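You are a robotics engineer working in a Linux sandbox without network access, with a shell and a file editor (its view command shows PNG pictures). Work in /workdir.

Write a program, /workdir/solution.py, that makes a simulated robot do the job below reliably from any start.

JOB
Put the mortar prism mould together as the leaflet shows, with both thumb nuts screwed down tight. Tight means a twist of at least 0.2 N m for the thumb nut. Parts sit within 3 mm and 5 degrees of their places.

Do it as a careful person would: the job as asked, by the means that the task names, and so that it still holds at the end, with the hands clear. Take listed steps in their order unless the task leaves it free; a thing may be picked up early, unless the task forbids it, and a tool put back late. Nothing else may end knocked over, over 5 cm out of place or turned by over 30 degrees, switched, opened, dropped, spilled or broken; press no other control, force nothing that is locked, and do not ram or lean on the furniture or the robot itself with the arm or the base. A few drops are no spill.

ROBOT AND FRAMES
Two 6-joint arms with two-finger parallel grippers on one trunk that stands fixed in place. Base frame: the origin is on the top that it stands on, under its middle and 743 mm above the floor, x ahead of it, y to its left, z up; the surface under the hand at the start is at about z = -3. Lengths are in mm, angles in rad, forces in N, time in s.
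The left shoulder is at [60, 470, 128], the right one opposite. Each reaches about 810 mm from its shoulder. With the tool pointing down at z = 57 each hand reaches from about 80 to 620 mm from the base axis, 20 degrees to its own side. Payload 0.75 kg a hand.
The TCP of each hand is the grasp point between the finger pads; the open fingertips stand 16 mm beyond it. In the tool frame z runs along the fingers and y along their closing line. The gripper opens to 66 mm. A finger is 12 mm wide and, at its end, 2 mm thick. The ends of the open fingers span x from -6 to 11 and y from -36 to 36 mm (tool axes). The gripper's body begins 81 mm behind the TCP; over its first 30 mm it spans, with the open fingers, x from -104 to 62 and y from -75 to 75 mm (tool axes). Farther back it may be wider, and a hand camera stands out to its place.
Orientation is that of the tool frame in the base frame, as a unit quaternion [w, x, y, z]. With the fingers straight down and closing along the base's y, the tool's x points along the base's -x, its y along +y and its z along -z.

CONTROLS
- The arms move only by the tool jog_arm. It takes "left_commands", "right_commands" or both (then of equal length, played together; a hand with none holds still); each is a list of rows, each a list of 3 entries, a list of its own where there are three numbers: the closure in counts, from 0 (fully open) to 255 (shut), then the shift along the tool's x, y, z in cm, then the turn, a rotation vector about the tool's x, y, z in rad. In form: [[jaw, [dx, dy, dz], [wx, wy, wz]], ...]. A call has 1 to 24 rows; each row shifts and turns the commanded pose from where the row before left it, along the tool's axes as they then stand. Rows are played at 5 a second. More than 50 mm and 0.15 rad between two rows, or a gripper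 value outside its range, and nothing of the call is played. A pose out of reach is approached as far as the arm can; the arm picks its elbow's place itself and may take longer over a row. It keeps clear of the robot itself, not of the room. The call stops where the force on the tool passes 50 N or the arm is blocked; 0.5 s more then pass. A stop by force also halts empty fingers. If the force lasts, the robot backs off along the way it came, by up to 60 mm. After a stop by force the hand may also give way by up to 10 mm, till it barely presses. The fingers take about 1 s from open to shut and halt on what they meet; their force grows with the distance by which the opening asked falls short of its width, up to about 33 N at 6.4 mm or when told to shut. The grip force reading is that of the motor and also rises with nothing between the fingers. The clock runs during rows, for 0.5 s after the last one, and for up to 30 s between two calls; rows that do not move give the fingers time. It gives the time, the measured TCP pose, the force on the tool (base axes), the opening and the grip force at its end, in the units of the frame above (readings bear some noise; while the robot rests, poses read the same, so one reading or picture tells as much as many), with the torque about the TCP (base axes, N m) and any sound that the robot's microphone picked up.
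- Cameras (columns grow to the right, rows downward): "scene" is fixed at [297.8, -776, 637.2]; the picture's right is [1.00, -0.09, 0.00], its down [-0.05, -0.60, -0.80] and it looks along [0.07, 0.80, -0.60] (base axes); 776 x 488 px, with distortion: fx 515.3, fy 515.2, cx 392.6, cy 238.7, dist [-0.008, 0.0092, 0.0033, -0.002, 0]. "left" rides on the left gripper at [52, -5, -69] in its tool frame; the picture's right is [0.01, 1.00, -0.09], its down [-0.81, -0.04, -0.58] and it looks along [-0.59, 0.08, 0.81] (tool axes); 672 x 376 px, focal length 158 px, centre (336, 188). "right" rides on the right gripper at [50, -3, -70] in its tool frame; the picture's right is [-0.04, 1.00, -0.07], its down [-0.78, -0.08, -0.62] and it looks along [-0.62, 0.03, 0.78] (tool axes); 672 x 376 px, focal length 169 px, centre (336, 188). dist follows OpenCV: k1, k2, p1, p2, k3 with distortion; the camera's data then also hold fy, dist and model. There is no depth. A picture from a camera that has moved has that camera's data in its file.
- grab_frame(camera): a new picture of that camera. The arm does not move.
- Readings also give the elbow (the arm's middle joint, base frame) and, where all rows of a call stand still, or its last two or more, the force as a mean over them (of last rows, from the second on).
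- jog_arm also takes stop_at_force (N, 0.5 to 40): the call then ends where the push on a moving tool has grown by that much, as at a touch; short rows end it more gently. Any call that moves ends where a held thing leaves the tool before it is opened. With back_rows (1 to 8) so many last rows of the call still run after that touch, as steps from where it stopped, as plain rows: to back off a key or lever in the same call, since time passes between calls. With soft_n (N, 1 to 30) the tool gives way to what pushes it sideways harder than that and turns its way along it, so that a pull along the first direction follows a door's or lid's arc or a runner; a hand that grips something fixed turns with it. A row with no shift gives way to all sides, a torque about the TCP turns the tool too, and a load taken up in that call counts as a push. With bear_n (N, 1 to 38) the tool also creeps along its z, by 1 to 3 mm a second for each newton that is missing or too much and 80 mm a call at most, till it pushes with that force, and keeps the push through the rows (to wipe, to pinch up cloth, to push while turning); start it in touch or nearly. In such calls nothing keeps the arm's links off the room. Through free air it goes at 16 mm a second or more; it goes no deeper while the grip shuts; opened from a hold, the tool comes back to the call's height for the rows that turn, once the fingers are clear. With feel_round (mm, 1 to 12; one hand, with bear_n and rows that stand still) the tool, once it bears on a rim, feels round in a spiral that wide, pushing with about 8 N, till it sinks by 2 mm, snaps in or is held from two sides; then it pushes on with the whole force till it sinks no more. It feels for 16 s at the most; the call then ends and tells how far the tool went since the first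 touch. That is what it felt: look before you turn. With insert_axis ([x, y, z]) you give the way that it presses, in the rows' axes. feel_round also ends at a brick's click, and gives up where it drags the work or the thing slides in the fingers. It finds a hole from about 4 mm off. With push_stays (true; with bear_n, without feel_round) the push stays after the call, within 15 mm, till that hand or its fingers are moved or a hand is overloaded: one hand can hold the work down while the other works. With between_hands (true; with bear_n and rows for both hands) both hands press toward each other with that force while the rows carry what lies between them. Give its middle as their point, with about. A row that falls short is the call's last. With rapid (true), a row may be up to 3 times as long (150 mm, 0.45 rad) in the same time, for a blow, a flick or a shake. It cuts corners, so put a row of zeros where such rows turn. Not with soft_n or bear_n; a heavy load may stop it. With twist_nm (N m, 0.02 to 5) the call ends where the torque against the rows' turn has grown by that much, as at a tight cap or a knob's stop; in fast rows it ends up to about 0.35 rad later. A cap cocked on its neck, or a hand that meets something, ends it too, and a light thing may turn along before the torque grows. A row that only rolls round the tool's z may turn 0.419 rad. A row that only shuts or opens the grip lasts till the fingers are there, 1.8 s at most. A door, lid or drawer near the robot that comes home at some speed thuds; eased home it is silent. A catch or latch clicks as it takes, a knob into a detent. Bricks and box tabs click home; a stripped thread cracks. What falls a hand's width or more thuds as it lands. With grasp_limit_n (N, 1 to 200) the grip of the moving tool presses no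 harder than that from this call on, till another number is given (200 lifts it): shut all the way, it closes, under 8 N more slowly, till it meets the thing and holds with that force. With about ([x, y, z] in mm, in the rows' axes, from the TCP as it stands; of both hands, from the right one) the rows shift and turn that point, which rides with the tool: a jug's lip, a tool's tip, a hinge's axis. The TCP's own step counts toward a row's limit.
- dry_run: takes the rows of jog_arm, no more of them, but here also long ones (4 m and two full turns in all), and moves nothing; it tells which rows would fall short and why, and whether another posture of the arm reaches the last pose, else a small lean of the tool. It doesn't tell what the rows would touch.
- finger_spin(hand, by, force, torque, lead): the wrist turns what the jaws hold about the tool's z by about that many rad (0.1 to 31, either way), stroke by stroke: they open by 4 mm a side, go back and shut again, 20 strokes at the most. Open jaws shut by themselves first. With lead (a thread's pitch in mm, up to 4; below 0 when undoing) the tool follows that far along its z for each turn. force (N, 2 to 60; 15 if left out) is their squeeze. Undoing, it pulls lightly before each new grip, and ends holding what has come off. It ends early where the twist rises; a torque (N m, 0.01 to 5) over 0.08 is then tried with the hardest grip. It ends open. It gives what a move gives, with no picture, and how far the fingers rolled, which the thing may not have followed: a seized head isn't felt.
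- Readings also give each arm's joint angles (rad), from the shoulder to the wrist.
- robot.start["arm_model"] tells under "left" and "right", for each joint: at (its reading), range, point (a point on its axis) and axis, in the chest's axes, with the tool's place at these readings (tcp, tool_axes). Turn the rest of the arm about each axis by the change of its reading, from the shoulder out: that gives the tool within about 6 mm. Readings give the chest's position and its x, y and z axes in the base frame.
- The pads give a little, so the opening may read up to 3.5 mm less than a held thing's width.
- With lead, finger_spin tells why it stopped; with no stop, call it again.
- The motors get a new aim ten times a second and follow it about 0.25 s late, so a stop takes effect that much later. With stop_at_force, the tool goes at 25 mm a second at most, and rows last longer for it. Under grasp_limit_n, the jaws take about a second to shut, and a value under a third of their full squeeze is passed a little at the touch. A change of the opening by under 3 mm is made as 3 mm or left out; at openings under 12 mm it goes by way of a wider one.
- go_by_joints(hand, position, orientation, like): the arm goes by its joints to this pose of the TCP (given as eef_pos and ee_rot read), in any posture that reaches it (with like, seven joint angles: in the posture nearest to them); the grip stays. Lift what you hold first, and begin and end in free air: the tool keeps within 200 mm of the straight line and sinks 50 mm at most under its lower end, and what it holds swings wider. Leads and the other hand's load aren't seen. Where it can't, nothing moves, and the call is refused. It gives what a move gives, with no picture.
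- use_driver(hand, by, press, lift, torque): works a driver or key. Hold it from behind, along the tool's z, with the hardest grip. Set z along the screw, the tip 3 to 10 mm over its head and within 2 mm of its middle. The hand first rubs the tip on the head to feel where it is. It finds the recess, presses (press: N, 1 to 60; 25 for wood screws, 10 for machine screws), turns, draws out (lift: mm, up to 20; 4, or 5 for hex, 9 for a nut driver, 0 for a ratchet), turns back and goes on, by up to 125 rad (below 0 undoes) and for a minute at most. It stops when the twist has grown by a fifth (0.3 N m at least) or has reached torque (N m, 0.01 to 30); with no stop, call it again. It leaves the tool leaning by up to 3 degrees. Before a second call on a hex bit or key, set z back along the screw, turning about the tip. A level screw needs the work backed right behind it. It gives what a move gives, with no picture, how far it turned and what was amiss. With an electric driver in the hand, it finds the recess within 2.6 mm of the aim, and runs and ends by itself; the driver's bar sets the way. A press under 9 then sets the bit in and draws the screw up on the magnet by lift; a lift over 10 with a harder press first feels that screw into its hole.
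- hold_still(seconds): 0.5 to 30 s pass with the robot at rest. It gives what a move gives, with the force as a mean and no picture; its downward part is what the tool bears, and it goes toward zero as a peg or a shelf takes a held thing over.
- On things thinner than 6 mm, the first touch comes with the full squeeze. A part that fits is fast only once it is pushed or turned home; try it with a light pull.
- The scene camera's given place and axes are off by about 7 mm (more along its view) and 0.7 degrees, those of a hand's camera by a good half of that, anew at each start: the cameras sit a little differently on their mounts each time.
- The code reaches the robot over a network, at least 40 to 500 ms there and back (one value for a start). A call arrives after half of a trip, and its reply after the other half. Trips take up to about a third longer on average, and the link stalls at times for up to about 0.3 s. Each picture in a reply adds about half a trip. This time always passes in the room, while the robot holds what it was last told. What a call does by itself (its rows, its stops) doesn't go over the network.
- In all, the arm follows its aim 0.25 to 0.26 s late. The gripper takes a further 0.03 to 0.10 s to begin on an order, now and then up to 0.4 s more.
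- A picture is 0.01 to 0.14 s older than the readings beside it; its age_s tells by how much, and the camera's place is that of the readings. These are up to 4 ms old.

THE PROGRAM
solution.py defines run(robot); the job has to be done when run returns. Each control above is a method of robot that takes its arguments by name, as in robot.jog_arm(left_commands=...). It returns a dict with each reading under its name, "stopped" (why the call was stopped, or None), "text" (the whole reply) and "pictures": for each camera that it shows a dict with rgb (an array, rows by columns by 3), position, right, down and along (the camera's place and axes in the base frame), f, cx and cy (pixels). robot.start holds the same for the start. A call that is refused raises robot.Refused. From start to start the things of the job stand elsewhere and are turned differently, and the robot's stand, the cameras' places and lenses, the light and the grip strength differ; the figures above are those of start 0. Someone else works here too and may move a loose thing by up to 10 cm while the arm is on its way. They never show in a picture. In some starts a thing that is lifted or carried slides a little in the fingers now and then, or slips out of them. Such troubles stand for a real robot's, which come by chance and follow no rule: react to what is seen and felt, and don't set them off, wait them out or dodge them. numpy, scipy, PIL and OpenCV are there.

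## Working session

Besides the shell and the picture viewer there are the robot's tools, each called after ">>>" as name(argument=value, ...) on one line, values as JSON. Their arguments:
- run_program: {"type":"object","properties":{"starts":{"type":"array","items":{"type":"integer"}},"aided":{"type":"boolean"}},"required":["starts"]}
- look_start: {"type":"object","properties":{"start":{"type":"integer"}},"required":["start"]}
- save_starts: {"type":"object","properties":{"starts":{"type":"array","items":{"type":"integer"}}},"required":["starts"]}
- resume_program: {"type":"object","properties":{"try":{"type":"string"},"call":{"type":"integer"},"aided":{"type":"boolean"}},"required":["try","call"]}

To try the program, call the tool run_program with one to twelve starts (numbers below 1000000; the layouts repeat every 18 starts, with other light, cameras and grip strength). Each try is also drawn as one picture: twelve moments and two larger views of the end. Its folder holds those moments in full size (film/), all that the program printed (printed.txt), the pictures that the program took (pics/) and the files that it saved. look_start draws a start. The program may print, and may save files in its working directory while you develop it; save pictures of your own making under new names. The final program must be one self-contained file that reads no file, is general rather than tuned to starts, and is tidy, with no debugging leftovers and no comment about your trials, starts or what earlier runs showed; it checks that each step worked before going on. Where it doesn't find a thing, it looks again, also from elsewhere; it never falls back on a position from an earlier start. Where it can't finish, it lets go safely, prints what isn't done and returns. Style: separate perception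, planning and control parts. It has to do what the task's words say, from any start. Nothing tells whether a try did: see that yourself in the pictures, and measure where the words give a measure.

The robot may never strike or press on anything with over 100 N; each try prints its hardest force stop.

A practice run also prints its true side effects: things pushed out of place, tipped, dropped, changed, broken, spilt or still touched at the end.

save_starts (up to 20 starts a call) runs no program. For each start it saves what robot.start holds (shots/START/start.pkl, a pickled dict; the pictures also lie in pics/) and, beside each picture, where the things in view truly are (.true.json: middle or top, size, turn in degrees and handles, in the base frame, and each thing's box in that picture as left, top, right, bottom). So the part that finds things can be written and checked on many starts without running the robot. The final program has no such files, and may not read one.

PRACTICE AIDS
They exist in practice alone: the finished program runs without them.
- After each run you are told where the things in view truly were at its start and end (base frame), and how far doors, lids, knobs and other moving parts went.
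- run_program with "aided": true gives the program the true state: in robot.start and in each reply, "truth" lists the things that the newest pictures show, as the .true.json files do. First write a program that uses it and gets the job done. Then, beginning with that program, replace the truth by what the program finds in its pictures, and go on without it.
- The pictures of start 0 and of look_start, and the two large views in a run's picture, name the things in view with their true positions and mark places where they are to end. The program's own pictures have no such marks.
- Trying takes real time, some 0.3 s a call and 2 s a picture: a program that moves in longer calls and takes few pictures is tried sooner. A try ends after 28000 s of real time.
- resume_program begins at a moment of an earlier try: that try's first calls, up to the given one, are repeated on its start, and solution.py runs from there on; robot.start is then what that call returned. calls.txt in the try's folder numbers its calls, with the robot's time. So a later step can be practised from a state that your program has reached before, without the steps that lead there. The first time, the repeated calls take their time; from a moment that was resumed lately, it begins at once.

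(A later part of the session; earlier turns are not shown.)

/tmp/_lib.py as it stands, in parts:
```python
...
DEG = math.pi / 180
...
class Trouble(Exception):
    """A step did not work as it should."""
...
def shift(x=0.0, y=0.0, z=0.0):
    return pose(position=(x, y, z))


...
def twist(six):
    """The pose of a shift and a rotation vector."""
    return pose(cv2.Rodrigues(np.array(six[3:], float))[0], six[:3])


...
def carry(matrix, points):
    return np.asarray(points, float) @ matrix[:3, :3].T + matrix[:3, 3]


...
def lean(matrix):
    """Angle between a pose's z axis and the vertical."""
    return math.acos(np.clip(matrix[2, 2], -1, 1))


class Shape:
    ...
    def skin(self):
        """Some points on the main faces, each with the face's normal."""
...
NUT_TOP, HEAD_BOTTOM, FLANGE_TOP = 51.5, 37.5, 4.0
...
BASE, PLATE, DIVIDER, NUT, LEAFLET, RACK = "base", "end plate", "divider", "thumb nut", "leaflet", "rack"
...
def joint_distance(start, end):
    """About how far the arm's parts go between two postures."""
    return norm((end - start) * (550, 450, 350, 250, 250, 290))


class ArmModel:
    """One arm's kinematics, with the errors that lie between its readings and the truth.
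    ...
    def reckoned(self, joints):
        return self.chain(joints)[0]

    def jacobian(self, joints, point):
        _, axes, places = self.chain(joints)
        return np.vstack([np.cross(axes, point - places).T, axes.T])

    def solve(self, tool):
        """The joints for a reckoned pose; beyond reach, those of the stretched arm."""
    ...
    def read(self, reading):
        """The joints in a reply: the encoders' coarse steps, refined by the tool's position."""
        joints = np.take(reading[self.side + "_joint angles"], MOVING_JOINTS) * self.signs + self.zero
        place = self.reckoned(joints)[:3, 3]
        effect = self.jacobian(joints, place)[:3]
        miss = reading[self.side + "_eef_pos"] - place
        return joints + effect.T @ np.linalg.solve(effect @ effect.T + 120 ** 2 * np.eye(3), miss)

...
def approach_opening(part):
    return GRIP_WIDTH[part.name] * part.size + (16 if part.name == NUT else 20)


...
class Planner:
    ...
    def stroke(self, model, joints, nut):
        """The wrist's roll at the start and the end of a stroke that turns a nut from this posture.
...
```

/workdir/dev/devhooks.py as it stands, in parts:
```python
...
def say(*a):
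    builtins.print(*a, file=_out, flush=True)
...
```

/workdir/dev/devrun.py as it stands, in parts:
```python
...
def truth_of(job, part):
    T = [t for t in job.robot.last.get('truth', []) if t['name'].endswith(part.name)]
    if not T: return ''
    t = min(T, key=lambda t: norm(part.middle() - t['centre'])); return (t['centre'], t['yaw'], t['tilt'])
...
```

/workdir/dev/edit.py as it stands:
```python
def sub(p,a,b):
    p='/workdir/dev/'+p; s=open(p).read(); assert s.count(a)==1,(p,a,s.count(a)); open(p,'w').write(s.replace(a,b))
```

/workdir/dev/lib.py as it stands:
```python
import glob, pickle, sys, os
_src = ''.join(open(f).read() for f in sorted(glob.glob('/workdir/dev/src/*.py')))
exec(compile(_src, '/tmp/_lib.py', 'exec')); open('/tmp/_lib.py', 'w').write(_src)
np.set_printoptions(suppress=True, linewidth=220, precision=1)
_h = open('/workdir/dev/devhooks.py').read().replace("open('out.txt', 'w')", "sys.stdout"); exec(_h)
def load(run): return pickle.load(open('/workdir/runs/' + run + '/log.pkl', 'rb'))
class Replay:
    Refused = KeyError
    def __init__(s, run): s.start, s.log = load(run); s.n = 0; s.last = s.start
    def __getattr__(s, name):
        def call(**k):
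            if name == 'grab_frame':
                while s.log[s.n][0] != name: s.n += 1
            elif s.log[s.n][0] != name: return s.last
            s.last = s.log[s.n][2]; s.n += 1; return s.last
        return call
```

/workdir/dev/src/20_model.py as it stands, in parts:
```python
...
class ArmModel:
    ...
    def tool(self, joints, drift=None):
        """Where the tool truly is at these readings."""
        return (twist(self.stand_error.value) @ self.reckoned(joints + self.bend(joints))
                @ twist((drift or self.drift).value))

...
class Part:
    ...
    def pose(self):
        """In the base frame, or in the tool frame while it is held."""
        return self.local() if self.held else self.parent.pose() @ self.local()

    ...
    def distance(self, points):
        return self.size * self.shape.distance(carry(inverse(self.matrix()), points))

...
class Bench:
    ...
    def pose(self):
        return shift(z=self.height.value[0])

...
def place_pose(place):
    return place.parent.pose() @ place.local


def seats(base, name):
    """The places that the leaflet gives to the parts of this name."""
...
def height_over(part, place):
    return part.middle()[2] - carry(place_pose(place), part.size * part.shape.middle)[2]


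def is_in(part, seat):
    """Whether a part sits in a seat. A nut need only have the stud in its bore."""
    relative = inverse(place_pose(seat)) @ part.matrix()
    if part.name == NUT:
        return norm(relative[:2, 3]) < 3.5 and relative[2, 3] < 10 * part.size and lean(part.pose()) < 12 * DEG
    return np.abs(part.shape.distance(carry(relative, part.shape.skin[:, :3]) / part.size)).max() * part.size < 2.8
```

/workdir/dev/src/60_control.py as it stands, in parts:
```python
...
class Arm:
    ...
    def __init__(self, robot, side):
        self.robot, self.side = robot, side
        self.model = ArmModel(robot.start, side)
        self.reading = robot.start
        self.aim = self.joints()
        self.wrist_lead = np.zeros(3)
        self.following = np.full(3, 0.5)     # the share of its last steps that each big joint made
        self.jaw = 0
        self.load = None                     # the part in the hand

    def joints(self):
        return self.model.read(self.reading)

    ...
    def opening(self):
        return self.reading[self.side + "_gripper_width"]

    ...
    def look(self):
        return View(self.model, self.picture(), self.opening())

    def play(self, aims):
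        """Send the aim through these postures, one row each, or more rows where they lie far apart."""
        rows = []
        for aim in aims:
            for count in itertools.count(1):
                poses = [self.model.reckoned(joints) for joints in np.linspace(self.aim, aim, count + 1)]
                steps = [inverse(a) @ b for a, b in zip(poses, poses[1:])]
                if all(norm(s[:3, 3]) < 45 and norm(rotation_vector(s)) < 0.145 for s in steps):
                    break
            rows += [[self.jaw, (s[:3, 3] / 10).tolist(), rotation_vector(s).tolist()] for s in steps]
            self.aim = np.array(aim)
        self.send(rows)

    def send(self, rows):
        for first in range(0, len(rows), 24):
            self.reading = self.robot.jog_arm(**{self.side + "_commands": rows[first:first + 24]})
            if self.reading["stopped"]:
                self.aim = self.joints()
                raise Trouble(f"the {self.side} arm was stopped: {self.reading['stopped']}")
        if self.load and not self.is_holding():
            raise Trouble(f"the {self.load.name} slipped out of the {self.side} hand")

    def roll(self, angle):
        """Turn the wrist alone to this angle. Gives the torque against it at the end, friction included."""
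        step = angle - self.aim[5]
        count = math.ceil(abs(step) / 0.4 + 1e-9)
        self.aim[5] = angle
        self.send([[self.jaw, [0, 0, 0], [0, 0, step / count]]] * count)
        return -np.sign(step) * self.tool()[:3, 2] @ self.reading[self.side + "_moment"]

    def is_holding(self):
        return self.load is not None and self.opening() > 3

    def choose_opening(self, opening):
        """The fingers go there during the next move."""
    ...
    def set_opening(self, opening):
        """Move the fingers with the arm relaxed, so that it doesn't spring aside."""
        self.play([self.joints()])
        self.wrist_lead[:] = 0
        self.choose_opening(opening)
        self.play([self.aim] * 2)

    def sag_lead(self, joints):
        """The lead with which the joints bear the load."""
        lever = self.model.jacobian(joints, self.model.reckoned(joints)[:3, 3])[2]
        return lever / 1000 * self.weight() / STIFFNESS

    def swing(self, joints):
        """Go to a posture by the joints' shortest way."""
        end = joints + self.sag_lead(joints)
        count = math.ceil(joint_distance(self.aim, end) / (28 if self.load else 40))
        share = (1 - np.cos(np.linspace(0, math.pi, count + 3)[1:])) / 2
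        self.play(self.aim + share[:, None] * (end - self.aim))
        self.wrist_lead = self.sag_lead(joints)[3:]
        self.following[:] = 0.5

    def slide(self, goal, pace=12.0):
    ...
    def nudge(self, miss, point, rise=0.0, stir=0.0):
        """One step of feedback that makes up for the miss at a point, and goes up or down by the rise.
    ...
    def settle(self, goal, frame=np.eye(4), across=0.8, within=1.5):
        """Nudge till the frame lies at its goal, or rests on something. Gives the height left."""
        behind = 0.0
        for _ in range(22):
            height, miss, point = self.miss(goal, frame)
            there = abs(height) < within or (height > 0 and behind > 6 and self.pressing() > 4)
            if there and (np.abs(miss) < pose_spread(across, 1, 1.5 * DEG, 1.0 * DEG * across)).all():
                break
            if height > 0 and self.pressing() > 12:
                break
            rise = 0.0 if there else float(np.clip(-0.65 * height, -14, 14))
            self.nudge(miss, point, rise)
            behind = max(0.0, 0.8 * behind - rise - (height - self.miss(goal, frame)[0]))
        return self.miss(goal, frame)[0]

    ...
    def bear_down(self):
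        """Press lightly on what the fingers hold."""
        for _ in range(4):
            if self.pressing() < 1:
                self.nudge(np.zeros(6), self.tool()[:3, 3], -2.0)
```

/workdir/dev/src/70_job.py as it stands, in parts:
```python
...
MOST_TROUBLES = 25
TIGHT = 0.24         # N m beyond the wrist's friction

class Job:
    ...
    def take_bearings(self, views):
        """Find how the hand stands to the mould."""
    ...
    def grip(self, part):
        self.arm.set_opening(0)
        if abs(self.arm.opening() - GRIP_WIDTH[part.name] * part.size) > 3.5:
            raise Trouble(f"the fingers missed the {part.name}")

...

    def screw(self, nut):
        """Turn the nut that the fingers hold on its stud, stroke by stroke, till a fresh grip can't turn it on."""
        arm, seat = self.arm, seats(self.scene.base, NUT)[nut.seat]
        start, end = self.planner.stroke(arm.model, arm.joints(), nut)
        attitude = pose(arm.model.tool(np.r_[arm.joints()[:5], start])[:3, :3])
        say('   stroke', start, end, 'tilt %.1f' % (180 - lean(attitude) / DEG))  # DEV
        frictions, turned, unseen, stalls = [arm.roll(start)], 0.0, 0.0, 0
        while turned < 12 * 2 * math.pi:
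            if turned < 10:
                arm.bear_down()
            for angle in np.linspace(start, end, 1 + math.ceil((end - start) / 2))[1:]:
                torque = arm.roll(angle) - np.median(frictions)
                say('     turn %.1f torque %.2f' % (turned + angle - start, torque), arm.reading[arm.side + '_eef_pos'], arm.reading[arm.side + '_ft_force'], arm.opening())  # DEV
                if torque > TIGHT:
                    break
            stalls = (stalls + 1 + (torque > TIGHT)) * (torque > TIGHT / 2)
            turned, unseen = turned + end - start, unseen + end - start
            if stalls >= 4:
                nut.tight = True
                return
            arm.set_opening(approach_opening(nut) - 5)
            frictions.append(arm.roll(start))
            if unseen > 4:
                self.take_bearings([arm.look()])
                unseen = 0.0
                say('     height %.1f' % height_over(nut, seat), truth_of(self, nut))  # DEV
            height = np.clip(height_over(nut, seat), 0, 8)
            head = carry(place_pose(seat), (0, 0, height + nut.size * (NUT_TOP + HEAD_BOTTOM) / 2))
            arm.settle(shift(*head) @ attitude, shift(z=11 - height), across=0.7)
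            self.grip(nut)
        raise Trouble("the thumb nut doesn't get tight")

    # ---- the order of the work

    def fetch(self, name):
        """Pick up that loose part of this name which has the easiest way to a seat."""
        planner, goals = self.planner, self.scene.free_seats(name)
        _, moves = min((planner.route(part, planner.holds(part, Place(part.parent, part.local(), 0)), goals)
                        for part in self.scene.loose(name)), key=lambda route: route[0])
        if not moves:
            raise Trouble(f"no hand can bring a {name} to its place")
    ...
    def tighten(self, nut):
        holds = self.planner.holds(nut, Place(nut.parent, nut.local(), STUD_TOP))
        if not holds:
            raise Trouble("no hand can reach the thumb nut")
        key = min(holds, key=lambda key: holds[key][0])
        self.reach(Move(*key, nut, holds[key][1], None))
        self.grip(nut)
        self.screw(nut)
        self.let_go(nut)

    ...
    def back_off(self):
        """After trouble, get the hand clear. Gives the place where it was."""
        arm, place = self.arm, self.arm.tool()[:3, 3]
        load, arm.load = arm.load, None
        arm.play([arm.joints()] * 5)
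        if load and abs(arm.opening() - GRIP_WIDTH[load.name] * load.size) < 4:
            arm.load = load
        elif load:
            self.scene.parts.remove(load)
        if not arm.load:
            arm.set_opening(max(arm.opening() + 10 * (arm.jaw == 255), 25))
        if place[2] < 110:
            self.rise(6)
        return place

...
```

```bash
cd /workdir/dev; cat > lead0.py <<'EOF'
exec(open('lib.py').read())
st,log=load(sys.argv[1])
for s in ('left','right'):
    m=ArmModel(st,s); T=m.reckoned(m.read(st)); T0=T.copy(); rows=[]; A=[];b=[]
    for i,(n,k,r) in enumerate(log[:int(sys.argv[2])]):
        if n=='jog_arm' and s+'_commands' in k:
            q0=m.solve(T)
            for row in k[s+'_commands']: T=T@twist(np.r_[np.array(row[1])*10,row[2]])
            if r['stopped']: T=m.reckoned(m.read(r)); print('reset')
            q=m.solve(T)
            if joint_distance(q,q0)>60: print(s,i,np.round(q*100),'dir',np.sign(np.round((q-q0)*20)),'lead',np.round((q-m.read(r))*1e3), r[s+'_gripper_width'])
EOF
python3 lead0.py 016_start7 670
```

```text
left 2 [   6.  -32.  187.    0.  158. -118.] dir [ 1. -1.  1.  0.  1. -1.] lead [ -6.  -0.   2.  14.   4. -15.] 66.0
left 4 [-19.  41. 111.   0. 162.  -0.] dir [-1.  1. -1.  0.  1.  1.] lead [-11.   7. -15.  10.   6.   5.] 66.0
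left 6 [-72.  64.  76.  -0. 174.  83.] dir [-1.  1. -1.  0.  1.  1.] lead [-2.  3. -4. -3. -3. 12.] 66.0
left 8 [-74. -18. 184.  -0. 148.  58.] dir [ 0. -1.  1.  0. -1. -1.] lead [ -6. -10.  10.  -2.   3.  -7.] 66.0
left 10 [-80.  12. 151.   0. 151. -52.] dir [-1.  1. -1.  0.  1. -1.] lead [ -6.  14. -19.  -2.   4.  -7.] 66.0
left 12 [ -87.   30.  143.    0.  141. -221.] dir [-1.  1. -1.  0. -1. -1.] lead [ -4.   9. -13.  -5.   0.  -2.] 66.0
left 14 [ -92.   73.   61.   -1.  166. -112.] dir [-1.  1. -1.  0.  1.  1.] lead [ -6.   3. -10.  -3.   0.   6.] 66.0
left 16 [-112.   69.   52.    0.  174.   -0.] dir [-1. -1. -1.  0.  1.  1.] lead [ -2. -29.   5.  -9.  -9.   7.] 66.0
left 18 [-130.   88.   49.    1.  169.   83.] dir [-1.  1. -1.  0. -1.  1.] lead [ -6.  -6.  14. -11.  -8.   2.] 66.0
left 20 [-116.   56.   99.    0.  159.  212.] dir [ 1. -1.  1.  0. -1.  1.] lead [  8. -23.   8. -12.  -1.  12.] 66.0
left 22 [-28.  10. 150.   0. 154. 101.] dir [ 1. -1.  1.  0. -1. -1.] lead [  5. -15.   4.   5.   2.  -6.] 66.0
left 23 [ 30. -19. 183.  -0. 151.  30.] dir [ 1. -1.  1.  0. -1. -1.] lead [ -9.  -2.  -4.  17.   2. -24.] 66.0
left 147 [-49.  13. 189.  -2.  91. -16.] dir [-1.  1.  1.  0. -1. -1.] lead [-4.  5.  9.  1. -4.  4.] 42.0
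left 164 [-50.   8. 193.   1.  85. -19.] dir [ 0. -1. -1. -1.  1.  1.] lead [  2. -12. -12.  -4.   1.  16.] 24.8
left 166 [ -79.   72.  125. -124.   82. -149.] dir [-1.  1. -1. -1. -1. -1.] lead [ -6.  -3.  -3. -14.   1.  -1.] 24.8
left 188 [ -81.   69.  125. -120.   80. -155.] dir [ 0. -1. -1.  1.  1. -1.] lead [ -1. -22. -13.  -3.   7.  -2.] 41.5
left 190 [ 26. -17. 181.  -4. 149.  24.] dir [ 1. -1.  1.  1.  1.  1.] lead [ 0. -6. -7. 18. 11.  5.] 41.5
left 256 [ -91.   61.  111.  -20.  136. -173.] dir [-1.  1. -1. -1. -1. -1.] lead [  0.  -5.   6. -16.  -9.  -2.] 30.6
left 257 [-104.   70.  103.  -22.  135. -194.] dir [-1.  1. -1.  0.  0. -1.] lead [ -7.  -4.   9. -16.  -8.  -3.] 30.6
left 282 [-103.   65.  102.  -22.  137. -193.] dir [ 0. -1. -1.  0.  1.  0.] lead [  2. -56.   7. -15. -14.   3.] 10.2
left 314 [-104.   65.  106.  -20.  132. -194.] dir [ 0. -1. -1.  0.  1. -1.] lead [ -2. -26.   4. -10.  -3.  -3.] 30.1
left 316 [ 17. -11. 175.  -2. 149.   8.] dir [ 1. -1.  1.  1.  1.  1.] lead [ 13. -14.  11.  17.   7.  16.] 30.1
left 317 [ 30. -19. 183.   0. 151.  30.] dir [ 1. -1.  1.  0.  0.  1.] lead [ 5. -6.  7. 16.  0.  5.] 30.1
left 441 [-77. -23. 223.  39. 112.  94.] dir [-1. -1.  1.  1. -1.  1.] lead [-5. -8. 12. -5.  9. 17.] 41.2
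left 442 [-105.  -24.  234.   49.  101.  112.] dir [-1.  0.  1.  1. -1.  1.] lead [ -2. -10.  12. -11.   3.  20.] 41.2
left 444 [-122.  -18.  239.   58.  103.   98.] dir [-1.  1.  1.  1.  0. -1.] lead [-6. 18.  5. -8.  2.  6.] 41.2
left 445 [-127.   -8.  242.   73.  102.   75.] dir [-1.  1.  1.  1.  0. -1.] lead [-8.  9. 10. -5. -4. -0.] 41.2
left 458 [-120.  -20.  237.   66.  108.   90.] dir [ 0. -1. -1. -1.  1.  1.] lead [ -3. -17.  -5. -17.   3.  22.] 24.8
left 460 [-120.  -34.  217.   60.  136.  110.] dir [ 0. -1. -1. -1.  1.  1.] lead [  1. -13. -16. -16.  10.  28.] 24.8
left 461 [-32.  24. 178. -83. 119. 176.] dir [ 1.  1. -1. -1. -1.  1.] lead [ 3.  8. -5. -5. -4.  5.] 24.8
left 462 [ -10.   38.  168. -118.  115.  193.] dir [ 1.  1. -1. -1. -1.  1.] lead [13.  1.  0. -2.  6.  6.] 24.8
left 463 [ -10.   46.  174. -124.  110.  207.] dir [ 0.  1.  1. -1. -1.  1.] lead [ 9.  4. 13.  0.  2.  6.] 24.8
left 485 [ -11.   44.  173. -121.  108.  206.] dir [ 0. -1. -1.  1.  1. -1.] lead [  2. -19.  -1.   6.   4.   0.] 41.7
left 487 [-39.  52. 138. -34. 127. -60.] dir [-1.  1. -1.  1.  1. -1.] lead [-5.  2. -1.  8.  0. -5.] 41.7
left 488 [ -49.   55.  126.   -5.  134. -149.] dir [-1.  1. -1.  1.  1. -1.] lead [-5.  1.  4.  2. -5. -5.] 41.7
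left 505 [ -49.   53.  125.   -5.  134. -149.] dir [ 0. -1. -1.  0.  1.  0.] lead [ -1. -27.   5.  -2.  -5.   3.] 24.6
left 507 [-113.   64.  104.   -4.  144.  -50.] dir [-1.  1. -1.  0.  1.  1.] lead [ -7.  -6.   5. -12.  -9.   3.] 24.6
left 526 [-113.   69.  123.   -6.  121. -285.] dir [ 0.  0.  0.  0.  0. -1.] lead [  3.  -2.  33. -15.  33. -23.] 21.1
reset
left 528 [-117.   69.  121.   -6.  118. -108.] dir [-1.  0.  0.  0.  0.  1.] lead [ 0.  0. -0.  0.  0.  0.] 0.0
left 536 [-117.   61.  105.   -6.  140. -107.] dir [ 0. -1. -1.  0.  1.  0.] lead [ -4. -15. -14.   3.   5.   9.] 25.1
left 537 [-122.   57.  106.   -5.  148.  107.] dir [-1. -1.  0.  0.  1.  1.] lead [-10. -15.   1.  -4.   1.  18.] 66.0
left 538 [-125.   55.  107.   -5.  153.  222.] dir [-1.  0.  0.  0.  1.  1.] lead [ -9. -16.   4.  -2.   0.  11.] 66.0
left 540 [-124.   82.   62.   -5.  170.   73.] dir [ 0.  1. -1.  0.  1. -1.] lead [ 0.  3. -5. -5. -4. -2.] 66.0
left 542 [-114.   88.   52.   -5.  174.  -37.] dir [ 1.  1. -1.  0.  1. -1.] lead [-1.  4. -4.  1. -1.  3.] 66.0
left 544 [-108.   62.   97.   -5.  156. -181.] dir [ 1. -1.  1.  0. -1. -1.] lead [ -0. -12.  -0.   1.   4.   3.] 66.0
left 546 [ -74.   54.  145.  -78.  119. -136.] dir [ 1. -1.  1. -1. -1.  1.] lead [  1. -12.   3.   3.   3.   1.] 42.0
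left 559 [ -70.   50.  143.  -87.  126. -134.] dir [ 0. -1. -1.  1.  1. -1.] lead [ -6.  -8. -24.  15.   9. -12.] 42.0
left 560 [-90.  47. 133. -44. 137.  53.] dir [-1. -1. -1.  1.  1.  1.] lead [-11. -10. -10.   5.   2.  12.] 66.0
left 561 [-108.   44.  124.   -5.  147.  222.] dir [-1. -1. -1.  1.  1.  1.] lead [-10.  -9. -15.   1.   3.  13.] 66.0
left 563 [-107.   67.   89.   -5.  159.   73.] dir [ 0.  1. -1.  0.  1. -1.] lead [ -3.  14. -20.   1.   5.  -8.] 66.0
left 565 [-97.  71.  82.  -5. 162. -37.] dir [ 1.  1. -1.  0.  1. -1.] lead [ -1.  10. -15.   3.   5.  -2.] 66.0
left 567 [ -90.   49.  116.   -5.  149. -181.] dir [ 1. -1.  1.  0. -1. -1.] lead [-3. -8. -3.  7.  4. -6.] 66.0
left 569 [ 26. -17. 181.  -0. 151.  23.] dir [ 1. -1.  1.  1.  0.  1.] lead [-33.  -8. -15.  28.   8. -19.] 66.0
left 598 [ -74.   57.  142.  -80.  123. -132.] dir [-1.  1. -1. -1. -1. -1.] lead [-13.  13. -22.   7.   5. -13.] 42.0
left 612 [ -70.   51.  144.  -88.  126. -132.] dir [ 0. -1. -1.  1.  1. -1.] lead [ -5.  -6. -32.  15.  11. -17.] 42.0
left 613 [-90.  47. 134. -44. 137.  55.] dir [-1. -1. -1.  1.  1.  1.] lead [-13.  -4. -28.   9.  10.   7.] 66.0
left 614 [-109.   43.  124.   -5.  147.  222.] dir [-1. -1. -1.  1.  1.  1.] lead [-11.  -7. -22.   3.   5.  10.] 66.0
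left 616 [-107.   67.   89.   -5.  159.   73.] dir [ 0.  1. -1.  0.  1. -1.] lead [  0.   9. -15.   0.   3.  -1.] 66.0
left 618 [-97.  71.  82.  -5. 162. -37.] dir [ 1.  1. -1.  0.  1. -1.] lead [ -4.  10. -15.   5.  -1.  -4.] 66.0
left 620 [ -91.   49.  116.   -5.  149. -181.] dir [ 1. -1.  1.  0. -1. -1.] lead [-2. -9. -5.  8.  3. -8.] 66.0
left 622 [ 26. -17. 181.  -0. 151.  23.] dir [ 1. -1.  1.  1.  0.  1.] lead [-31.   0. -16.  27.   3. -18.] 66.0
left 654 [ -75.   47.  157.  -85.  102. -122.] dir [-1.  1. -1. -1. -1. -1.] lead [-10.  14. -28.   5.   8. -14.] 42.0
left 668 [ -73.   41.  155.  -87.  107. -123.] dir [ 0. -1. -1.  1.  1. -1.] lead [ -8.  -5. -35.  19.  15. -18.] 42.0
left 669 [ 30. -19. 183.   0. 151.  30.] dir [ 1. -1.  1.  1.  1.  1.] lead [-24.  -2. -16.  25.   7. -17.] 42.0
right 0 [-28. -18. 181.   0. 151. -28.] dir [-1. -1.  1.  0. -1. -1.] lead [  9. -11.  -2. -18.   3.  10.] 66.0
right 24 [-11. -31. 188.  -0. 158. 113.] dir [ 1. -1.  1.  0.  1.  1.] lead [ 30.  -1.  -6. -20.   8.  25.] 66.0
right 26 [ 18.  44. 107.  -0. 163.  -1.] dir [ 1.  1. -1.  0.  1. -1.] lead [ 17.   4. -14. -16.   1.   6.] 66.0
right 28 [ 73.  69.  70.   0. 176. -82.] dir [ 1.  1. -1.  0.  1. -1.] lead [ 9.  6. -7. -3. -2. -2.] 66.0
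right 30 [ 74. -15. 181.   0. 147. -57.] dir [ 0. -1.  1.  0. -1.  1.] lead [ 9.  2. -5. -3. 10. 11.] 66.0
right 32 [ 78.  14. 149.  -0. 151.  50.] dir [ 1.  1. -1.  0.  1.  1.] lead [ 5.  4. -7.  0.  3.  4.] 66.0
right 34 [ 85.  28. 147.  -0. 140. 220.] dir [ 1.  1. -1.  0. -1.  1.] lead [ 7.  9. -9. -2.  2.  7.] 66.0
right 36 [ 90.  74.  61.   1. 166. 110.] dir [ 1.  1. -1.  0.  1. -1.] lead [ 6.  6. -5.  1. -5. -8.] 66.0
right 38 [111.  75.  42.   0. 179.  -1.] dir [ 1.  0. -1.  0.  1. -1.] lead [  2.  -8.  18.   7. -12. -12.] 66.0
right 40 [131.  81.  61.  -1. 160. -82.] dir [ 1.  1.  1.  0. -1. -1.] lead [ 6.  5.  6.  9. -2. -7.] 66.0
right 42 [ 118.   55.  101.    0.  158. -210.] dir [-1. -1.  1.  0.  0. -1.] lead [ -6. -18.   7.   7.   2. -10.] 66.0
right 45 [ 74.  44. 137.   6. 142. -38.] dir [-1. -1.  1.  1. -1.  1.] lead [ -3. -17.  10.  -2.  -0.   9.] 30.0
right 46 [ 48.  37. 159.  10. 132.  67.] dir [-1. -1.  1.  1. -1.  1.] lead [ -5. -10.   2.  -6.   2.  13.] 30.0
right 63 [ 48.  35. 157.   9. 134.  69.] dir [ 0. -1. -1.  0.  1.  1.] lead [ -0. -20. -23.  -6.  10.  10.] 10.2
right 65 [ 84.  99.  48.  -2. 184. -10.] dir [ 1.  1. -1. -1.  1. -1.] lead [  8. -10.  -1.  -6.  -4. -10.] 10.2
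right 92 [ 84.  97.  52.  -3. 183. -10.] dir [ 0. -1. -1.  0.  1.  0.] lead [  0. -21. -10.  -3.   5.   2.] 30.1
right 94 [  26.  -31.  223.   -2.  123. -128.] dir [-1. -1.  1.  0. -1. -1.] lead [  1.  -3.   1. -11.   9.   4.] 30.1
right 111 [  22.  -39.  230.   -2.  121. -134.] dir [ 0. -1. -1.  0.  1.  0.] lead [  6. -10. -27. -16.  17.  16.] 10.2
right 113 [ 83.  43. 125.  -3. 142. -32.] dir [ 1.  1. -1.  0.  1.  1.] lead [  8.   1. -28.  -7.   7.   8.] 10.2
right 114 [115.  86.  70.  -4. 154.  22.] dir [ 1.  1. -1.  0.  1.  1.] lead [  7. -10. -11.   5.  -6.   5.] 10.2
right 143 [115.  83.  74.  -4. 152.  21.] dir [ 0. -1. -1.  0.  1.  0.] lead [  1. -25.  -7.   6.   1.   1.] 30.1
right 145 [-22. -14. 177.  -0. 151. -27.] dir [-1. -1.  1.  1.  0. -1.] lead [  6. -12.   5. -19.  -1.   7.] 30.1
right 192 [ 91.  77.  83.  -2. 154. 102.] dir [ 1.  1. -1.  0.  1.  1.] lead [ 9.  3. -6. -2.  3. 10.] 41.2
right 209 [ 95.  76.  81.  -2. 155. 106.] dir [ 0. -1. -1.  0.  1.  0.] lead [  1. -24. -15.  -1.  10.  -2.] 24.8
right 211 [  80.   78.   79.    2.  154. -133.] dir [-1.  1.  0.  1.  0. -1.] lead [-5.  1.  1.  4. -5. -4.] 24.8
right 212 [  78.   79.   79.    2.  154. -175.] dir [-1.  0.  0.  0.  0. -1.] lead [-6.  4. -3.  2.  3. -2.] 24.8
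right 233 [  80.   83.  101.   -4.  133. -285.] dir [ 0.  0.  0.  0.  0. -1.] lead [ 11.   9.  29.   5.  36. -18.] 19.6
right 235 [ 80.  83. 101.  -5. 129. -95.] dir [0. 0. 0. 0. 0. 1.] lead [ 21.  24.  10.   9. -58.  26.] 19.1
right 236 [ 80.  83. 101.  -5. 129.  95.] dir [0. 0. 0. 0. 0. 1.] lead [-13.  24.   8. -10. -33.  14.] 18.8
reset
right 237 [ 84.  82.  99.  -3. 128. 236.] dir [1. 0. 0. 0. 0. 1.] lead [ 0. -0.  0.  0.  0.  0.] 0.0
right 245 [ 84.  76.  79.  -3. 151. 237.] dir [ 0. -1. -1.  0.  1.  0.] lead [ -1.  -9. -27.  -1.  16.  17.] 25.1
right 246 [ 76.  66.  90.  -2. 158. 220.] dir [-1. -1.  1.  0.  1. -1.] lead [ -4. -12.  -0.  -2.  12.   4.] 66.0
right 248 [ 76.  94.  41.  -2. 174.  70.] dir [ 0.  1. -1.  0.  1. -1.] lead [-2.  8. -5. -6. -2.  0.] 66.0
right 250 [ 87.  90.  48.  -2. 167. -39.] dir [ 1. -1.  1.  0. -1. -1.] lead [  4.  -6. -17.   1.  12.  -2.] 66.0
right 252 [  94.   78.   71.   -2.  165. -182.] dir [ 1. -1.  1.  0.  0. -1.] lead [  5. -12.  -1.   3.   4.  -2.] 66.0
right 254 [  5.   8. 151.  -1. 155. -73.] dir [-1. -1.  1.  0. -1.  1.] lead [  5. -16.   3. -15.   7.  27.] 66.0
right 255 [-30. -19. 183.  -0. 151. -30.] dir [-1. -1.  1.  0. -1.  1.] lead [ 21. -19.   1. -25.  14.  44.] 66.0
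right 318 [  65.   69.   87.   -1.  158. -155.] dir [ 1.  1. -1.  0.  1. -1.] lead [ 6.  5. -4. -6.  0.  5.] 42.0
right 319 [  79.   81.   73.   -1.  159. -173.] dir [ 1.  1. -1.  0.  0. -1.] lead [ 9.  7. -4. -3. -1.  4.] 42.0
right 332 [  78.   84.   94.   -1.  136. -285.] dir [ 0.  0.  0.  0.  0. -1.] lead [-2. -0.  2. -3.  9. -2.] 24.8
right 335 [ 78.  84.  95.  -1. 135. -95.] dir [0. 0. 0. 0. 0. 1.] lead [  1.   7.   6.   0. -17.  18.] 24.6
right 336 [ 78.  84.  95.  -1. 135.  95.] dir [0. 0. 0. 0. 0. 1.] lead [ -4.   7.   5.  -9. -16.  26.] 24.4
right 337 [ 78.  84.  95.  -1. 135. 285.] dir [0. 0. 0. 0. 0. 1.] lead [-5.  7.  3. -0.  6. 23.] 24.6
right 340 [  79.   84.   95.   -1.  134. -285.] dir [ 0.  0.  0.  0.  0. -1.] lead [ 0.  0. -0. -4.  2. -0.] 36.6
right 348 [ 79.  85.  96.  -1. 135. -95.] dir [0. 0. 0. 0. 0. 1.] lead [ 0. 11. 14.  2. -3. 23.] 24.4
right 349 [ 79.  85.  96.  -1. 135.  95.] dir [0. 0. 0. 0. 0. 1.] lead [-2. 14.  6. -2.  7. 19.] 24.8
right 350 [ 79.  85.  96.  -1. 135. 285.] dir [0. 0. 0. 0. 0. 1.] lead [-2. 13.  6.  2. 13. 25.] 24.8
right 353 [  79.   83.   96.   -1.  133. -285.] dir [ 0.  0.  0.  0.  0. -1.] lead [ 0.  0.  2. -2. -0. -6.] 36.8
right 366 [ 79.  84.  93.  -1. 137. -95.] dir [0. 0. 0. 0. 0. 1.] lead [-1. -0. -0.  2. -0. 21.] 24.4
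right 367 [ 79.  84.  93.  -1. 137.  95.] dir [0. 0. 0. 0. 0. 1.] lead [ 0. -1.  1.  0. -3. 28.] 24.4
right 368 [ 79.  84.  93.  -1. 137. 285.] dir [0. 0. 0. 0. 0. 1.] lead [ 0. -1.  0.  0. -2. 27.] 24.4
right 371 [  79.   85.   93.   -1.  137. -285.] dir [ 0.  0.  0.  0.  0. -1.] lead [ 0. -0.  3.  0. -1. -2.] 36.4
right 375 [ 79.  85.  93.  -1. 137. -95.] dir [0. 0. 0. 0. 0. 1.] lead [ 1. -1.  2. -0. -6. 21.] 24.8
right 376 [ 79.  85.  93.  -1. 137.  95.] dir [0. 0. 0. 0. 0. 1.] lead [ 1. -2.  2. -4. -5. 21.] 24.8
right 377 [ 79.  85.  93.  -1. 137. 285.] dir [0. 0. 0. 0. 0. 1.] lead [ 1. -1.  1. -4. -3. 23.] 24.8
right 380 [  79.   85.   93.   -1.  137. -285.] dir [ 0.  0.  0.  0.  0. -1.] lead [-0.  0.  1. -1.  5. -4.] 36.8
right 391 [ 79.  84.  94.  -2. 137. -95.] dir [0. 0. 0. 0. 0. 1.] lead [-2. -1. -0.  0. -2. 23.] 24.8
right 392 [ 79.  84.  94.  -2. 137.  95.] dir [0. 0. 0. 0. 0. 1.] lead [-3. -2.  2. -3. -5. 22.] 24.8
right 393 [ 79.  84.  94.  -2. 137. 285.] dir [0. 0. 0. 0. 0. 1.] lead [-3. -3.  2. -1.  1. 23.] 24.8
right 396 [  79.   84.   93.   -2.  136. -285.] dir [ 0.  0.  0.  0.  0. -1.] lead [ 0. -1.  2.  0.  5.  3.] 36.8
right 405 [ 79.  84.  93.  -2. 137. -95.] dir [0. 0. 0. 0. 0. 1.] lead [-1. -3.  4. -0. -1. 14.] 24.8
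right 406 [ 79.  84.  93.  -2. 137.  95.] dir [0. 0. 0. 0. 0. 1.] lead [-0. -3.  3.  2.  0. 24.] 24.8
right 409 [  79.   84.   93.   -2.  137. -285.] dir [ 0.  0.  0.  0.  0. -1.] lead [-0.  1. -1. -0. -3. -6.] 36.8
right 432 [ 79.  84.  94.  -2. 136. -95.] dir [0. 0. 0. 0. 0. 1.] lead [-3.  0. -0.  1. -1. 39.] 24.9
right 438 [ 79.  79.  74.  -2. 159. -99.] dir [ 0. -1. -1.  0.  1.  0.] lead [  1. -21.   1.   2.  -2.   6.] 41.7
right 440 [-30. -19. 183.  -0. 151. -30.] dir [-1. -1.  1.  0. -1.  1.] lead [  8. -20.  -1. -23.  16.  29.] 41.7
right 571 [ 84.  82.  81.  -2. 151. -12.] dir [ 1.  1. -1.  0.  0.  1.] lead [ 2.  2. -3. -1. -1. 17.] 30.8
right 586 [ 84.  78.  73.  -3. 161. -10.] dir [ 0. -1. -1.  0.  1.  0.] lead [ -4. -20.  10.   1.  -6.  13.] 30.8
right 587 [ 77.  66.  91.  -2. 158. 196.] dir [-1. -1.  1.  0. -1.  1.] lead [-13. -22.   7.   0.   2.  21.] 65.7
right 588 [ 76.  64.  94.  -2. 157. 220.] dir [0. 0. 0. 0. 0. 1.] lead [-13. -17.   0.   1.   9.  19.] 65.7
right 590 [ 76.  90.  49.  -2. 171.  70.] dir [ 0.  1. -1.  0.  1. -1.] lead [-10.   2.  -2.  -4.  -1.   3.] 65.7
right 592 [ 87.  86.  55.  -2. 164. -39.] dir [ 1. -1.  1.  0. -1. -1.] lead [ -2. -23.   5.   1.   4.   3.] 65.7
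right 594 [  94.   75.   76.   -2.  163. -182.] dir [ 1. -1.  1.  0.  0. -1.] lead [  1. -21.   6.   3.   3.   8.] 65.7
right 596 [  8.   9. 150.  -1. 155. -76.] dir [-1. -1.  1.  0. -1.  1.] lead [ -5. -26.  12. -14.   6.  29.] 65.7
right 597 [-30. -19. 183.   0. 151. -30.] dir [-1. -1.  1.  0. -1.  1.] lead [ -2. -27.   5. -21.  18.  27.] 65.7
right 624 [ 83.  99.  51.  -3. 182. -11.] dir [ 1.  1. -1. -1.  1.  1.] lead [  1.   7. -13.   3.  10.  19.] 30.8
right 642 [ 85. 100.  35.  -6. 194. -10.] dir [ 0.  1. -1.  0.  1.  0.] lead [ -8.   9. -21.   4.  15.   6.] 30.8
right 643 [ 78.  71.  82.  -3. 164. 177.] dir [-1. -1.  1.  1. -1.  1.] lead [-10. -23.   6.  -0.   5.  18.] 65.7
right 644 [ 76.  65.  93.  -2. 157. 220.] dir [ 0. -1.  1.  0. -1.  1.] lead [ -9. -20.   2.  -1.   6.  20.] 65.7
right 646 [ 76.  91.  47.  -2. 172.  70.] dir [ 0.  1. -1.  0.  1. -1.] lead [-8. -2. -0. -2. -1.  1.] 65.7
right 648 [ 87.  87.  53.  -2. 165. -39.] dir [ 1. -1.  1.  0. -1. -1.] lead [ -1. -22.  -3.   1.   7.   3.] 65.7
right 650 [  94.   76.   75.   -2.  164. -182.] dir [ 1. -1.  1.  0.  0. -1.] lead [ -1. -18.  -4.   6.  13.   8.] 65.7
right 652 [  8.   9. 150.  -1. 155. -76.] dir [-1. -1.  1.  0. -1.  1.] lead [ -0. -19.   0. -16.  14.  31.] 65.7
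right 653 [-30. -19. 183.   0. 151. -30.] dir [-1. -1.  1.  0. -1.  1.] lead [  3. -27.  -1. -22.  18.  34.] 65.7
```

```bash
cd /workdir/dev; cat > lead1.py <<'EOF'
exec(open('lib.py').read())
for run in sys.argv[1:]:
  st,log=load(run)
  for s in ('left','right'):
    m=ArmModel(st,s); T=m.reckoned(m.read(st)); D=[]
    for i,(n,k,r) in enumerate(log):
        if n=='jog_arm' and s+'_commands' in k:
            for row in k[s+'_commands']: T=T@twist(np.r_[np.array(row[1])*10,row[2]])
            if r['stopped']: T=m.reckoned(m.read(r))
            q=m.read(r); tau=-m.jacobian(q,m.reckoned(q)[:3,3]).T@np.r_[np.array(r[s+'_ft_force'])/1000,r[s+'_moment']]
            D.append((q,m.solve(T)-q,tau,np.full(6,i)))
    D=np.array(D); d=np.diff(D,axis=0); ok=np.abs(d[:,0]).max(1)<.05
    K=np.array([(d[ok,2,j]**2).sum()/(d[ok,1,j]*d[ok,2,j]).sum() for j in range(6)]); K2=np.array([(d[ok,2,j]*d[ok,1,j]).sum()/(d[ok,1,j]**2).sum() for j in range(6)])
    print(run,s,K,K2,'resid',(d[ok,1]-d[ok,2]/K).std(0)*1e3/1.41)
    if run==sys.argv[1] and s=='left':
        for x in D[:60:3]: print(int(x[3,0]),(x[0]*100).round(),(x[1]*1e3).round(),((x[1]-x[2]/K2)*1e3).round())
EOF
python3 lead1.py 016_start7 016_start2
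```

```text
016_start7 left [1337.97  284.42  428.02  137.27  501.52   32.35] [ 29.64 181.04 176.27  35.19  49.02   8.42] resid [1.84 3.31 3.42 3.2  4.1  3.62]
2 [   7.  -31.  187.   -1.  158. -116.] [ -6.  -0.   2.  14.   4. -15.] [-12.  -2. -11.  10. -20.  -7.]
8 [-73. -17. 183.   0. 148.  59.] [ -6. -10.  10.  -2.   3.  -7.] [  1. -12.  -6.   7. -25.   5.]
14 [ -91.   73.   62.   -1.  166. -112.] [ -6.   3. -10.  -3.   0.   6.] [12. 15. 15.  3. 69. -4.]
20 [-117.   58.   99.    1.  159.  211.] [  8. -23.   8. -12.  -1.  12.] [ -1. -26. -13. -18. -60.  -3.]
147 [-48.  12. 189.  -2.  91. -16.] [-4.  5.  9.  1. -4.  4.] [ 2.  1.  5.  3. -5.  1.]
151 [-50.  17. 199.   0.  75. -19.] [-3.  9.  8.  4. -6. -4.] [  9.   1.  -1.   9. -14.   1.]
155 [-50.  24. 203.   1.  63. -19.] [-1.  7. 13. 10. -8. -2.] [ -5.  -1.   4.   4. -17. -17.]
158 [-50.  26. 205.   3.  57. -22.] [ 2. 11.  2.  3.  2. -6.] [-5.  2. -7.  6. -3. 12.]
161 [-50.  25. 205.   2.  57. -22.] [  0. -14.  -7.   5.   2.   0.] [-11.  -4.  -5.   1.  -2.  -8.]
164 [-50.   9. 194.   1.  85. -21.] [  2. -12. -12.  -4.   1.  16.] [18.  1. -1.  1.  4. 12.]
168 [ -80.   76.  125. -128.   81. -147.] [ -4.   2.   8. -11.   3.   4.] [ 27.  -9.  -2. -25.  -3.   1.]
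171 [ -80.   81.  129. -137.   79. -135.] [ -5.   5.  13. -18.   4.  18.] [ 19.  -6.   4. -31.   1.  16.]
176 [ -81.   82.  131. -133.   74. -135.] [ -3.   1.  11. -18.   6.  15.] [ 15.  -7.   4. -30.   3.   7.]
179 [ -81.   83.  132. -136.   73. -131.] [ -3.   4.  10. -11.   5.   7.] [ -4.  -6.   1. -26.   5.  -0.]
182 [ -81.   84.  132. -139.   73. -129.] [-3. 15. 14.  8.  0.  1.] [-40. -12.   8.  -5.  29.   1.]
185 [ -81.   84.  132. -137.   73. -130.] [  1. -13.  -1.  -5.   4.   0.] [18. -8. -2. -4. -4.  3.]
188 [ -81.   72.  126. -120.   79. -155.] [ -1. -22. -13.  -3.   7.  -2.] [-3. -4.  1. 20.  8.  2.]
256 [ -91.   61.  110.  -18.  137. -172.] [  0.  -5.   6. -16.  -9.  -2.] [-17.   1.  28.  -6.  46.  13.]
260 [-103.   72.  107.  -22.  135. -193.] [ -4.  -8.  37. -19. -16.  12.] [ -4. -17.  29. -21. -21.  10.]
264 [-103.   75.  112.  -23.  122. -191.] [ -5. -10.  38. -17. -16.   9.] [-12. -20.  29. -26. -24.   3.]
016_start7 right [2315.75  512.82  625.33  261.03  639.85   23.65] [ 20.9  157.77 149.37  13.79  83.21  11.54] resid [1.2  3.91 4.85 2.02 4.12 3.64]
016_start2 left [678.11 340.25 614.8  112.08 452.3   42.5 ] [ 43.08 153.03 173.97  17.63  64.83   8.35] resid [1.69 3.59 3.49 3.1  3.81 3.1 ]
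016_start2 right [-12640.69    694.15    740.79    171.83    635.65     41.53] [-27.37 124.29 113.6   23.01  78.47   8.12] resid [0.62 3.34 4.85 2.29 3.75 3.21]
```

```bash
cd /workdir/dev
python3 - <<'EOF'
from edit import sub
sub('src/20_model.py',"""    return np.abs(part.shape.distance(carry(relative, part.shape.skin[:, :3]) / part.size)).max() * part.size < 2.8
""","""    stray = part.size * part.shape.distance(carry(relative, part.shape.samples[:, :3]) / part.size).max()
    return stray < (4.5 if part.name == PLATE else 3.0)     # a plate that misses its pins is further off
""")
sub('src/60_control.py',"""        self.wrist_lead = np.zeros(3)
        self.following""","""        self.wrist_lead = np.zeros(3)
        self.idle_lead = np.zeros(6)         # at which the joints are slack hereabouts
        self.following""")
sub('src/60_control.py',"""    def send(self, rows):
        for first in range(0, len(rows), 24):
            self.reading = self.robot.jog_arm(**{self.side + "_commands": rows[first:first + 24]})
            if self.reading["stopped"]:
                self.aim = self.joints()
                raise Trouble(f"the {self.side} arm was stopped: {self.reading['stopped']}")
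        if self.load and not self.is_holding():
            raise Trouble(f"the {self.load.name} slipped out of the {self.side} hand")

    def roll(self, angle):
        \"\"\"Turn the wrist alone to this angle. Gives the torque against it at the end, friction included.\"\"\"
        step = angle - self.aim[5]
        count = math.ceil(abs(step) / 0.4 + 1e-9)
        self.aim[5] = angle
        self.send([[self.jaw, [0, 0, 0], [0, 0, step / count]]] * count)
        return""","""    def send(self, rows, **stops):
        \"\"\"Gives the reason why the rows were stopped, if they were.\"\"\"
        self.reading = self.robot.jog_arm(**{self.side + "_commands": rows}, **stops)
        if self.reading["stopped"]:
            self.aim, self.idle_lead = self.joints(), np.zeros(6)
        return self.reading["stopped"]

    def roll(self, angle, **stops):
        \"\"\"Turn the wrist alone to this angle. Gives the torque against it at the end, friction included.\"\"\"
        step = angle - self.aim[5]
        count = math.ceil(abs(step) / 0.4 + 1e-9)
        self.aim[5] = angle
        self.send([[self.jaw, [0, 0, 0], [0, 0, step / count]]] * count, **stops)
        return""")
sub('src/60_control.py',"""        self.send(rows)

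""","""        for first in range(0, len(rows), 24):
            if reason := self.send(rows[first:first + 24]):
                raise Trouble(f"the {self.side} arm was {reason}")
        if self.load and self.opening() < 3:
            raise Trouble(f"the {self.load.name} slipped out of the {self.side} hand")

""")
sub('src/60_control.py',"""    def is_holding(self):
        return self.load is not None and self.opening() > 3

""","")
sub('src/60_control.py',"""        self.play([self.joints()])
        self.wrist_lead[:] = 0
""","""        self.play([self.joints() + self.idle_lead])
        self.wrist_lead = self.idle_lead[3:].copy()
""")
sub('src/60_control.py',"""        self.wrist_lead = self.sag_lead(joints)[3:]
        self.following[:] = 0.5
""","""        self.learn_idle_lead(1.0)
        self.wrist_lead = (self.sag_lead(joints) + 0.7 * self.idle_lead)[3:]
        self.following[:] = 0.5

    def learn_idle_lead(self, share):
        \"\"\"In free air, the leads lie round the idle ones; those of shoulder and elbow scatter widely.\"\"\"
        lead = (self.aim - self.joints() - self.sag_lead(self.aim)) * (1, 0.4, 0.4, 1, 1, 1)
        self.idle_lead += share * (lead - self.idle_lead)
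""")
sub('src/60_control.py',"""            self.nudge(miss, point, rise)
            behind""","""            self.nudge(miss, point, rise)
            self.learn_idle_lead(0.25)
            behind""")
s=open('src/70_job.py').read()
a=s.index("    def screw(self, nut):"); b=s.index("    # ---- the order of the work")
s=s[:a]+'''    def screw(self, nut):
        """Turn the nut between the fingers down its stud, stroke by stroke, till a fresh grip can't turn it on."""
        arm, seat = self.arm, seats(self.scene.base, NUT)[nut.seat]
        start, end = self.planner.stroke(arm.model, arm.joints(), nut)
        attitude = pose(arm.model.tool(np.r_[arm.joints()[:5], start])[:3, :3])
        say('   stroke', start, end, 'tilt %.1f' % (180 - lean(attitude) / DEG))  # DEV
        frictions, unseen, stalls = [], math.inf, 0
        for turned in np.arange(0, 12 * 2 * math.pi, end - start):
            arm.set_opening(approach_opening(nut) - 5)
            frictions.append(arm.roll(start))
            if unseen > 4:
                self.take_bearings([arm.look()])
                unseen = 0.0
                say('     height %.1f' % height_over(nut, seat), truth_of(self, nut))  # DEV
            height = np.clip(height_over(nut, seat), 0, 8)
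            head = carry(place_pose(seat), (0, 0, height + nut.size * (NUT_TOP + HEAD_BOTTOM) / 2))
            arm.settle(shift(*head) @ attitude, shift(z=9 - 0.7 * height), across=0.7)
            self.grip(nut)
            if turned < 10:
                arm.bear_down()
            for angle in np.linspace(start, end, 1 + math.ceil((end - start) / 3))[1:]:
                torque = arm.roll(angle, twist_nm=TIGHT) - np.median(frictions)
                say('     turn %.1f torque %.2f' % (turned + arm.joints()[5] - start, torque), arm.reading[arm.side + '_eef_pos'], arm.reading[arm.side + '_ft_force'], arm.opening())  # DEV
                if torque > TIGHT or arm.reading["stopped"]:
                    break
            stalls = (stalls + 1 + (torque > TIGHT)) * (torque > TIGHT / 2 or bool(arm.reading["stopped"]))
            unseen += end - start
            if stalls >= 4:
                nut.tight = True
                return
        raise Trouble("the thumb nut doesn't get tight")

'''+s[b:]
s=s.replace("""        self.grip(nut)
        self.screw(nut)""","""        self.screw(nut)""").replace("arm.play([arm.joints()] * 5)","arm.play([arm.joints() + arm.idle_lead] * 5)").replace("TIGHT = 0.24 ","TIGHT = 0.26 ")
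open('src/70_job.py','w').write(s)
EOF
./build.sh devhooks.py devrun.py
cat > brief.sh <<'EOF'
#!/bin/bash
# brief.sh RUN [pattern]
grep -E "${2:-ROUTE|TROUBLE|inserted|closed|   left |END|differs|Error|height|stopped|sound|heard}" /workdir/runs/$1/out.txt | cut -c1-${3:-170}
EOF
chmod +x brief.sh
```

```text
(no output)
```

>>> run_program(starts=[7,2], aided=true)

```text
start 7: the program ran to its end; ended at 1016 s after 663 calls; force stops 0; side effects: none; picture: runs/017_start7/film.png
truly, at the start (base frame, mm): mould base middle [344.0, -39.0, 14.0], turned -38.0 degrees; end plate middle [366.0, -302.0, 17.0], turned -105.0 degrees; end plate middle [205.0, -437.0, 17.0], turned 178.0 degrees; mould divider middle [229.0, 271.0, 26.0], turned 5.0 degrees; mould divider middle [228.0, 228.0, 26.0], turned 5.0 degrees; mould divider middle [232.0, 184.0, 26.0], turned 5.0 degrees; mould divider middle [236.0, 140.0, 26.0], turned 5.0 degrees; thumb nut middle [384.0, 297.0, 16.0], turned -21.0 degrees; thumb nut middle [251.0, 340.0, 11.0], turned 34.0 degrees; leaflet middle [643.0, -139.0, 127.0], turned -87.0 degrees
truly, at the end (base frame, mm): mould base middle [400.0, -31.0, 14.0], turned -45.0 degrees; end plate middle [468.0, -100.0, 31.0], turned -45.0 degrees; end plate middle [331.0, 38.0, 31.0], turned 135.0 degrees; mould divider middle [229.0, 271.0, 26.0], turned 5.0 degrees; mould divider middle [228.0, 228.0, 26.0], turned 5.0 degrees; mould divider middle [232.0, 184.0, 26.0], turned 5.0 degrees; mould divider middle [236.0, 140.0, 26.0], turned 5.0 degrees; thumb nut middle [326.0, 44.0, 42.0], turned -157.0 degrees; thumb nut middle [251.0, 340.0, 11.0], turned 34.0 degrees
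Trouble: the left arm was stopped in row 1 (left hand): the held thing left the tool; the commanded pose is now the measured one.
Trouble: the left arm was stopped in row 2 (left hand): the arm was blocked (hand on something outside); the commanded pose is now the measured one.
Trouble: the left arm was stopped in row 4 (left hand): the arm was blocked (hand on something outside); the commanded pose is now the measured one.
Trouble: the left arm was stopped in row 4 (left hand): the arm was blocked (hand on something outside); the commanded pose is now the measured one.
Trouble: the left hand doesn't come up.
Trouble: the left arm was stopped in row 4 (left hand): the arm was blocked (hand on something outside); the commanded pose is now the measured one.
Trouble: the left hand doesn't come up.
Trouble: the left hand doesn't come up.
END False ['thumb nut', 'thumb nut', 'divider', 'divider', 'divider', 'divider']

start 2: the program ran to its end; ended at 2064 s after 1539 calls; force stops 0; side effects: prism wall is still touched; prism nut was turned back after it was tightened; picture: runs/017_start2/film.png
truly, at the start (base frame, mm): mould base middle [275.0, 34.0, 10.0], turned 8.0 degrees; end plate middle [334.0, -202.0, 14.0], turned -111.0 degrees; end plate middle [263.0, -392.0, 14.0], turned -159.0 degrees; mould divider middle [279.0, 339.0, 23.0], turned 2.0 degrees; mould divider middle [281.0, 293.0, 23.0], turned 2.0 degrees; mould divider middle [283.0, 248.0, 23.0], turned 2.0 degrees; mould divider middle [284.0, 203.0, 23.0], turned 2.0 degrees; thumb nut middle [478.0, 46.0, 7.0], turned 170.0 degrees; thumb nut middle [488.0, 188.0, 7.0], turned -116.0 degrees; leaflet middle [649.0, 74.0, 129.0], turned -88.0 degrees
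truly, at the end (base frame, mm): mould base middle [275.0, 34.0, 10.0], turned 8.0 degrees; end plate middle [375.0, 47.0, 28.0], turned 9.0 degrees; end plate middle [175.0, 20.0, 28.0], turned -171.0 degrees; mould divider middle [286.0, 530.0, 202.0], turned 5.0 degrees; mould divider middle [476.0, 129.0, 14.0], turned 65.0 degrees; mould divider middle [176.0, -120.0, 14.0], turned 156.0 degrees; mould divider middle [284.0, 203.0, 23.0], turned 2.0 degrees; thumb nut middle [384.0, 49.0, 39.0], turned -153.0 degrees; thumb nut middle [166.0, 19.0, 39.0], turned 37.0 degrees
Trouble: the divider doesn't go into its place.
Trouble: the divider doesn't go into its place.
Trouble: the divider doesn't go into its place.
Trouble: the divider doesn't go into its place.
Trouble: the divider doesn't go into its place.
Trouble: the divider didn't stay where it was put.
Trouble: the divider doesn't go into its place.
Trouble: there is no place for the divider.
END False ['divider', 'divider', 'divider', 'divider']
```

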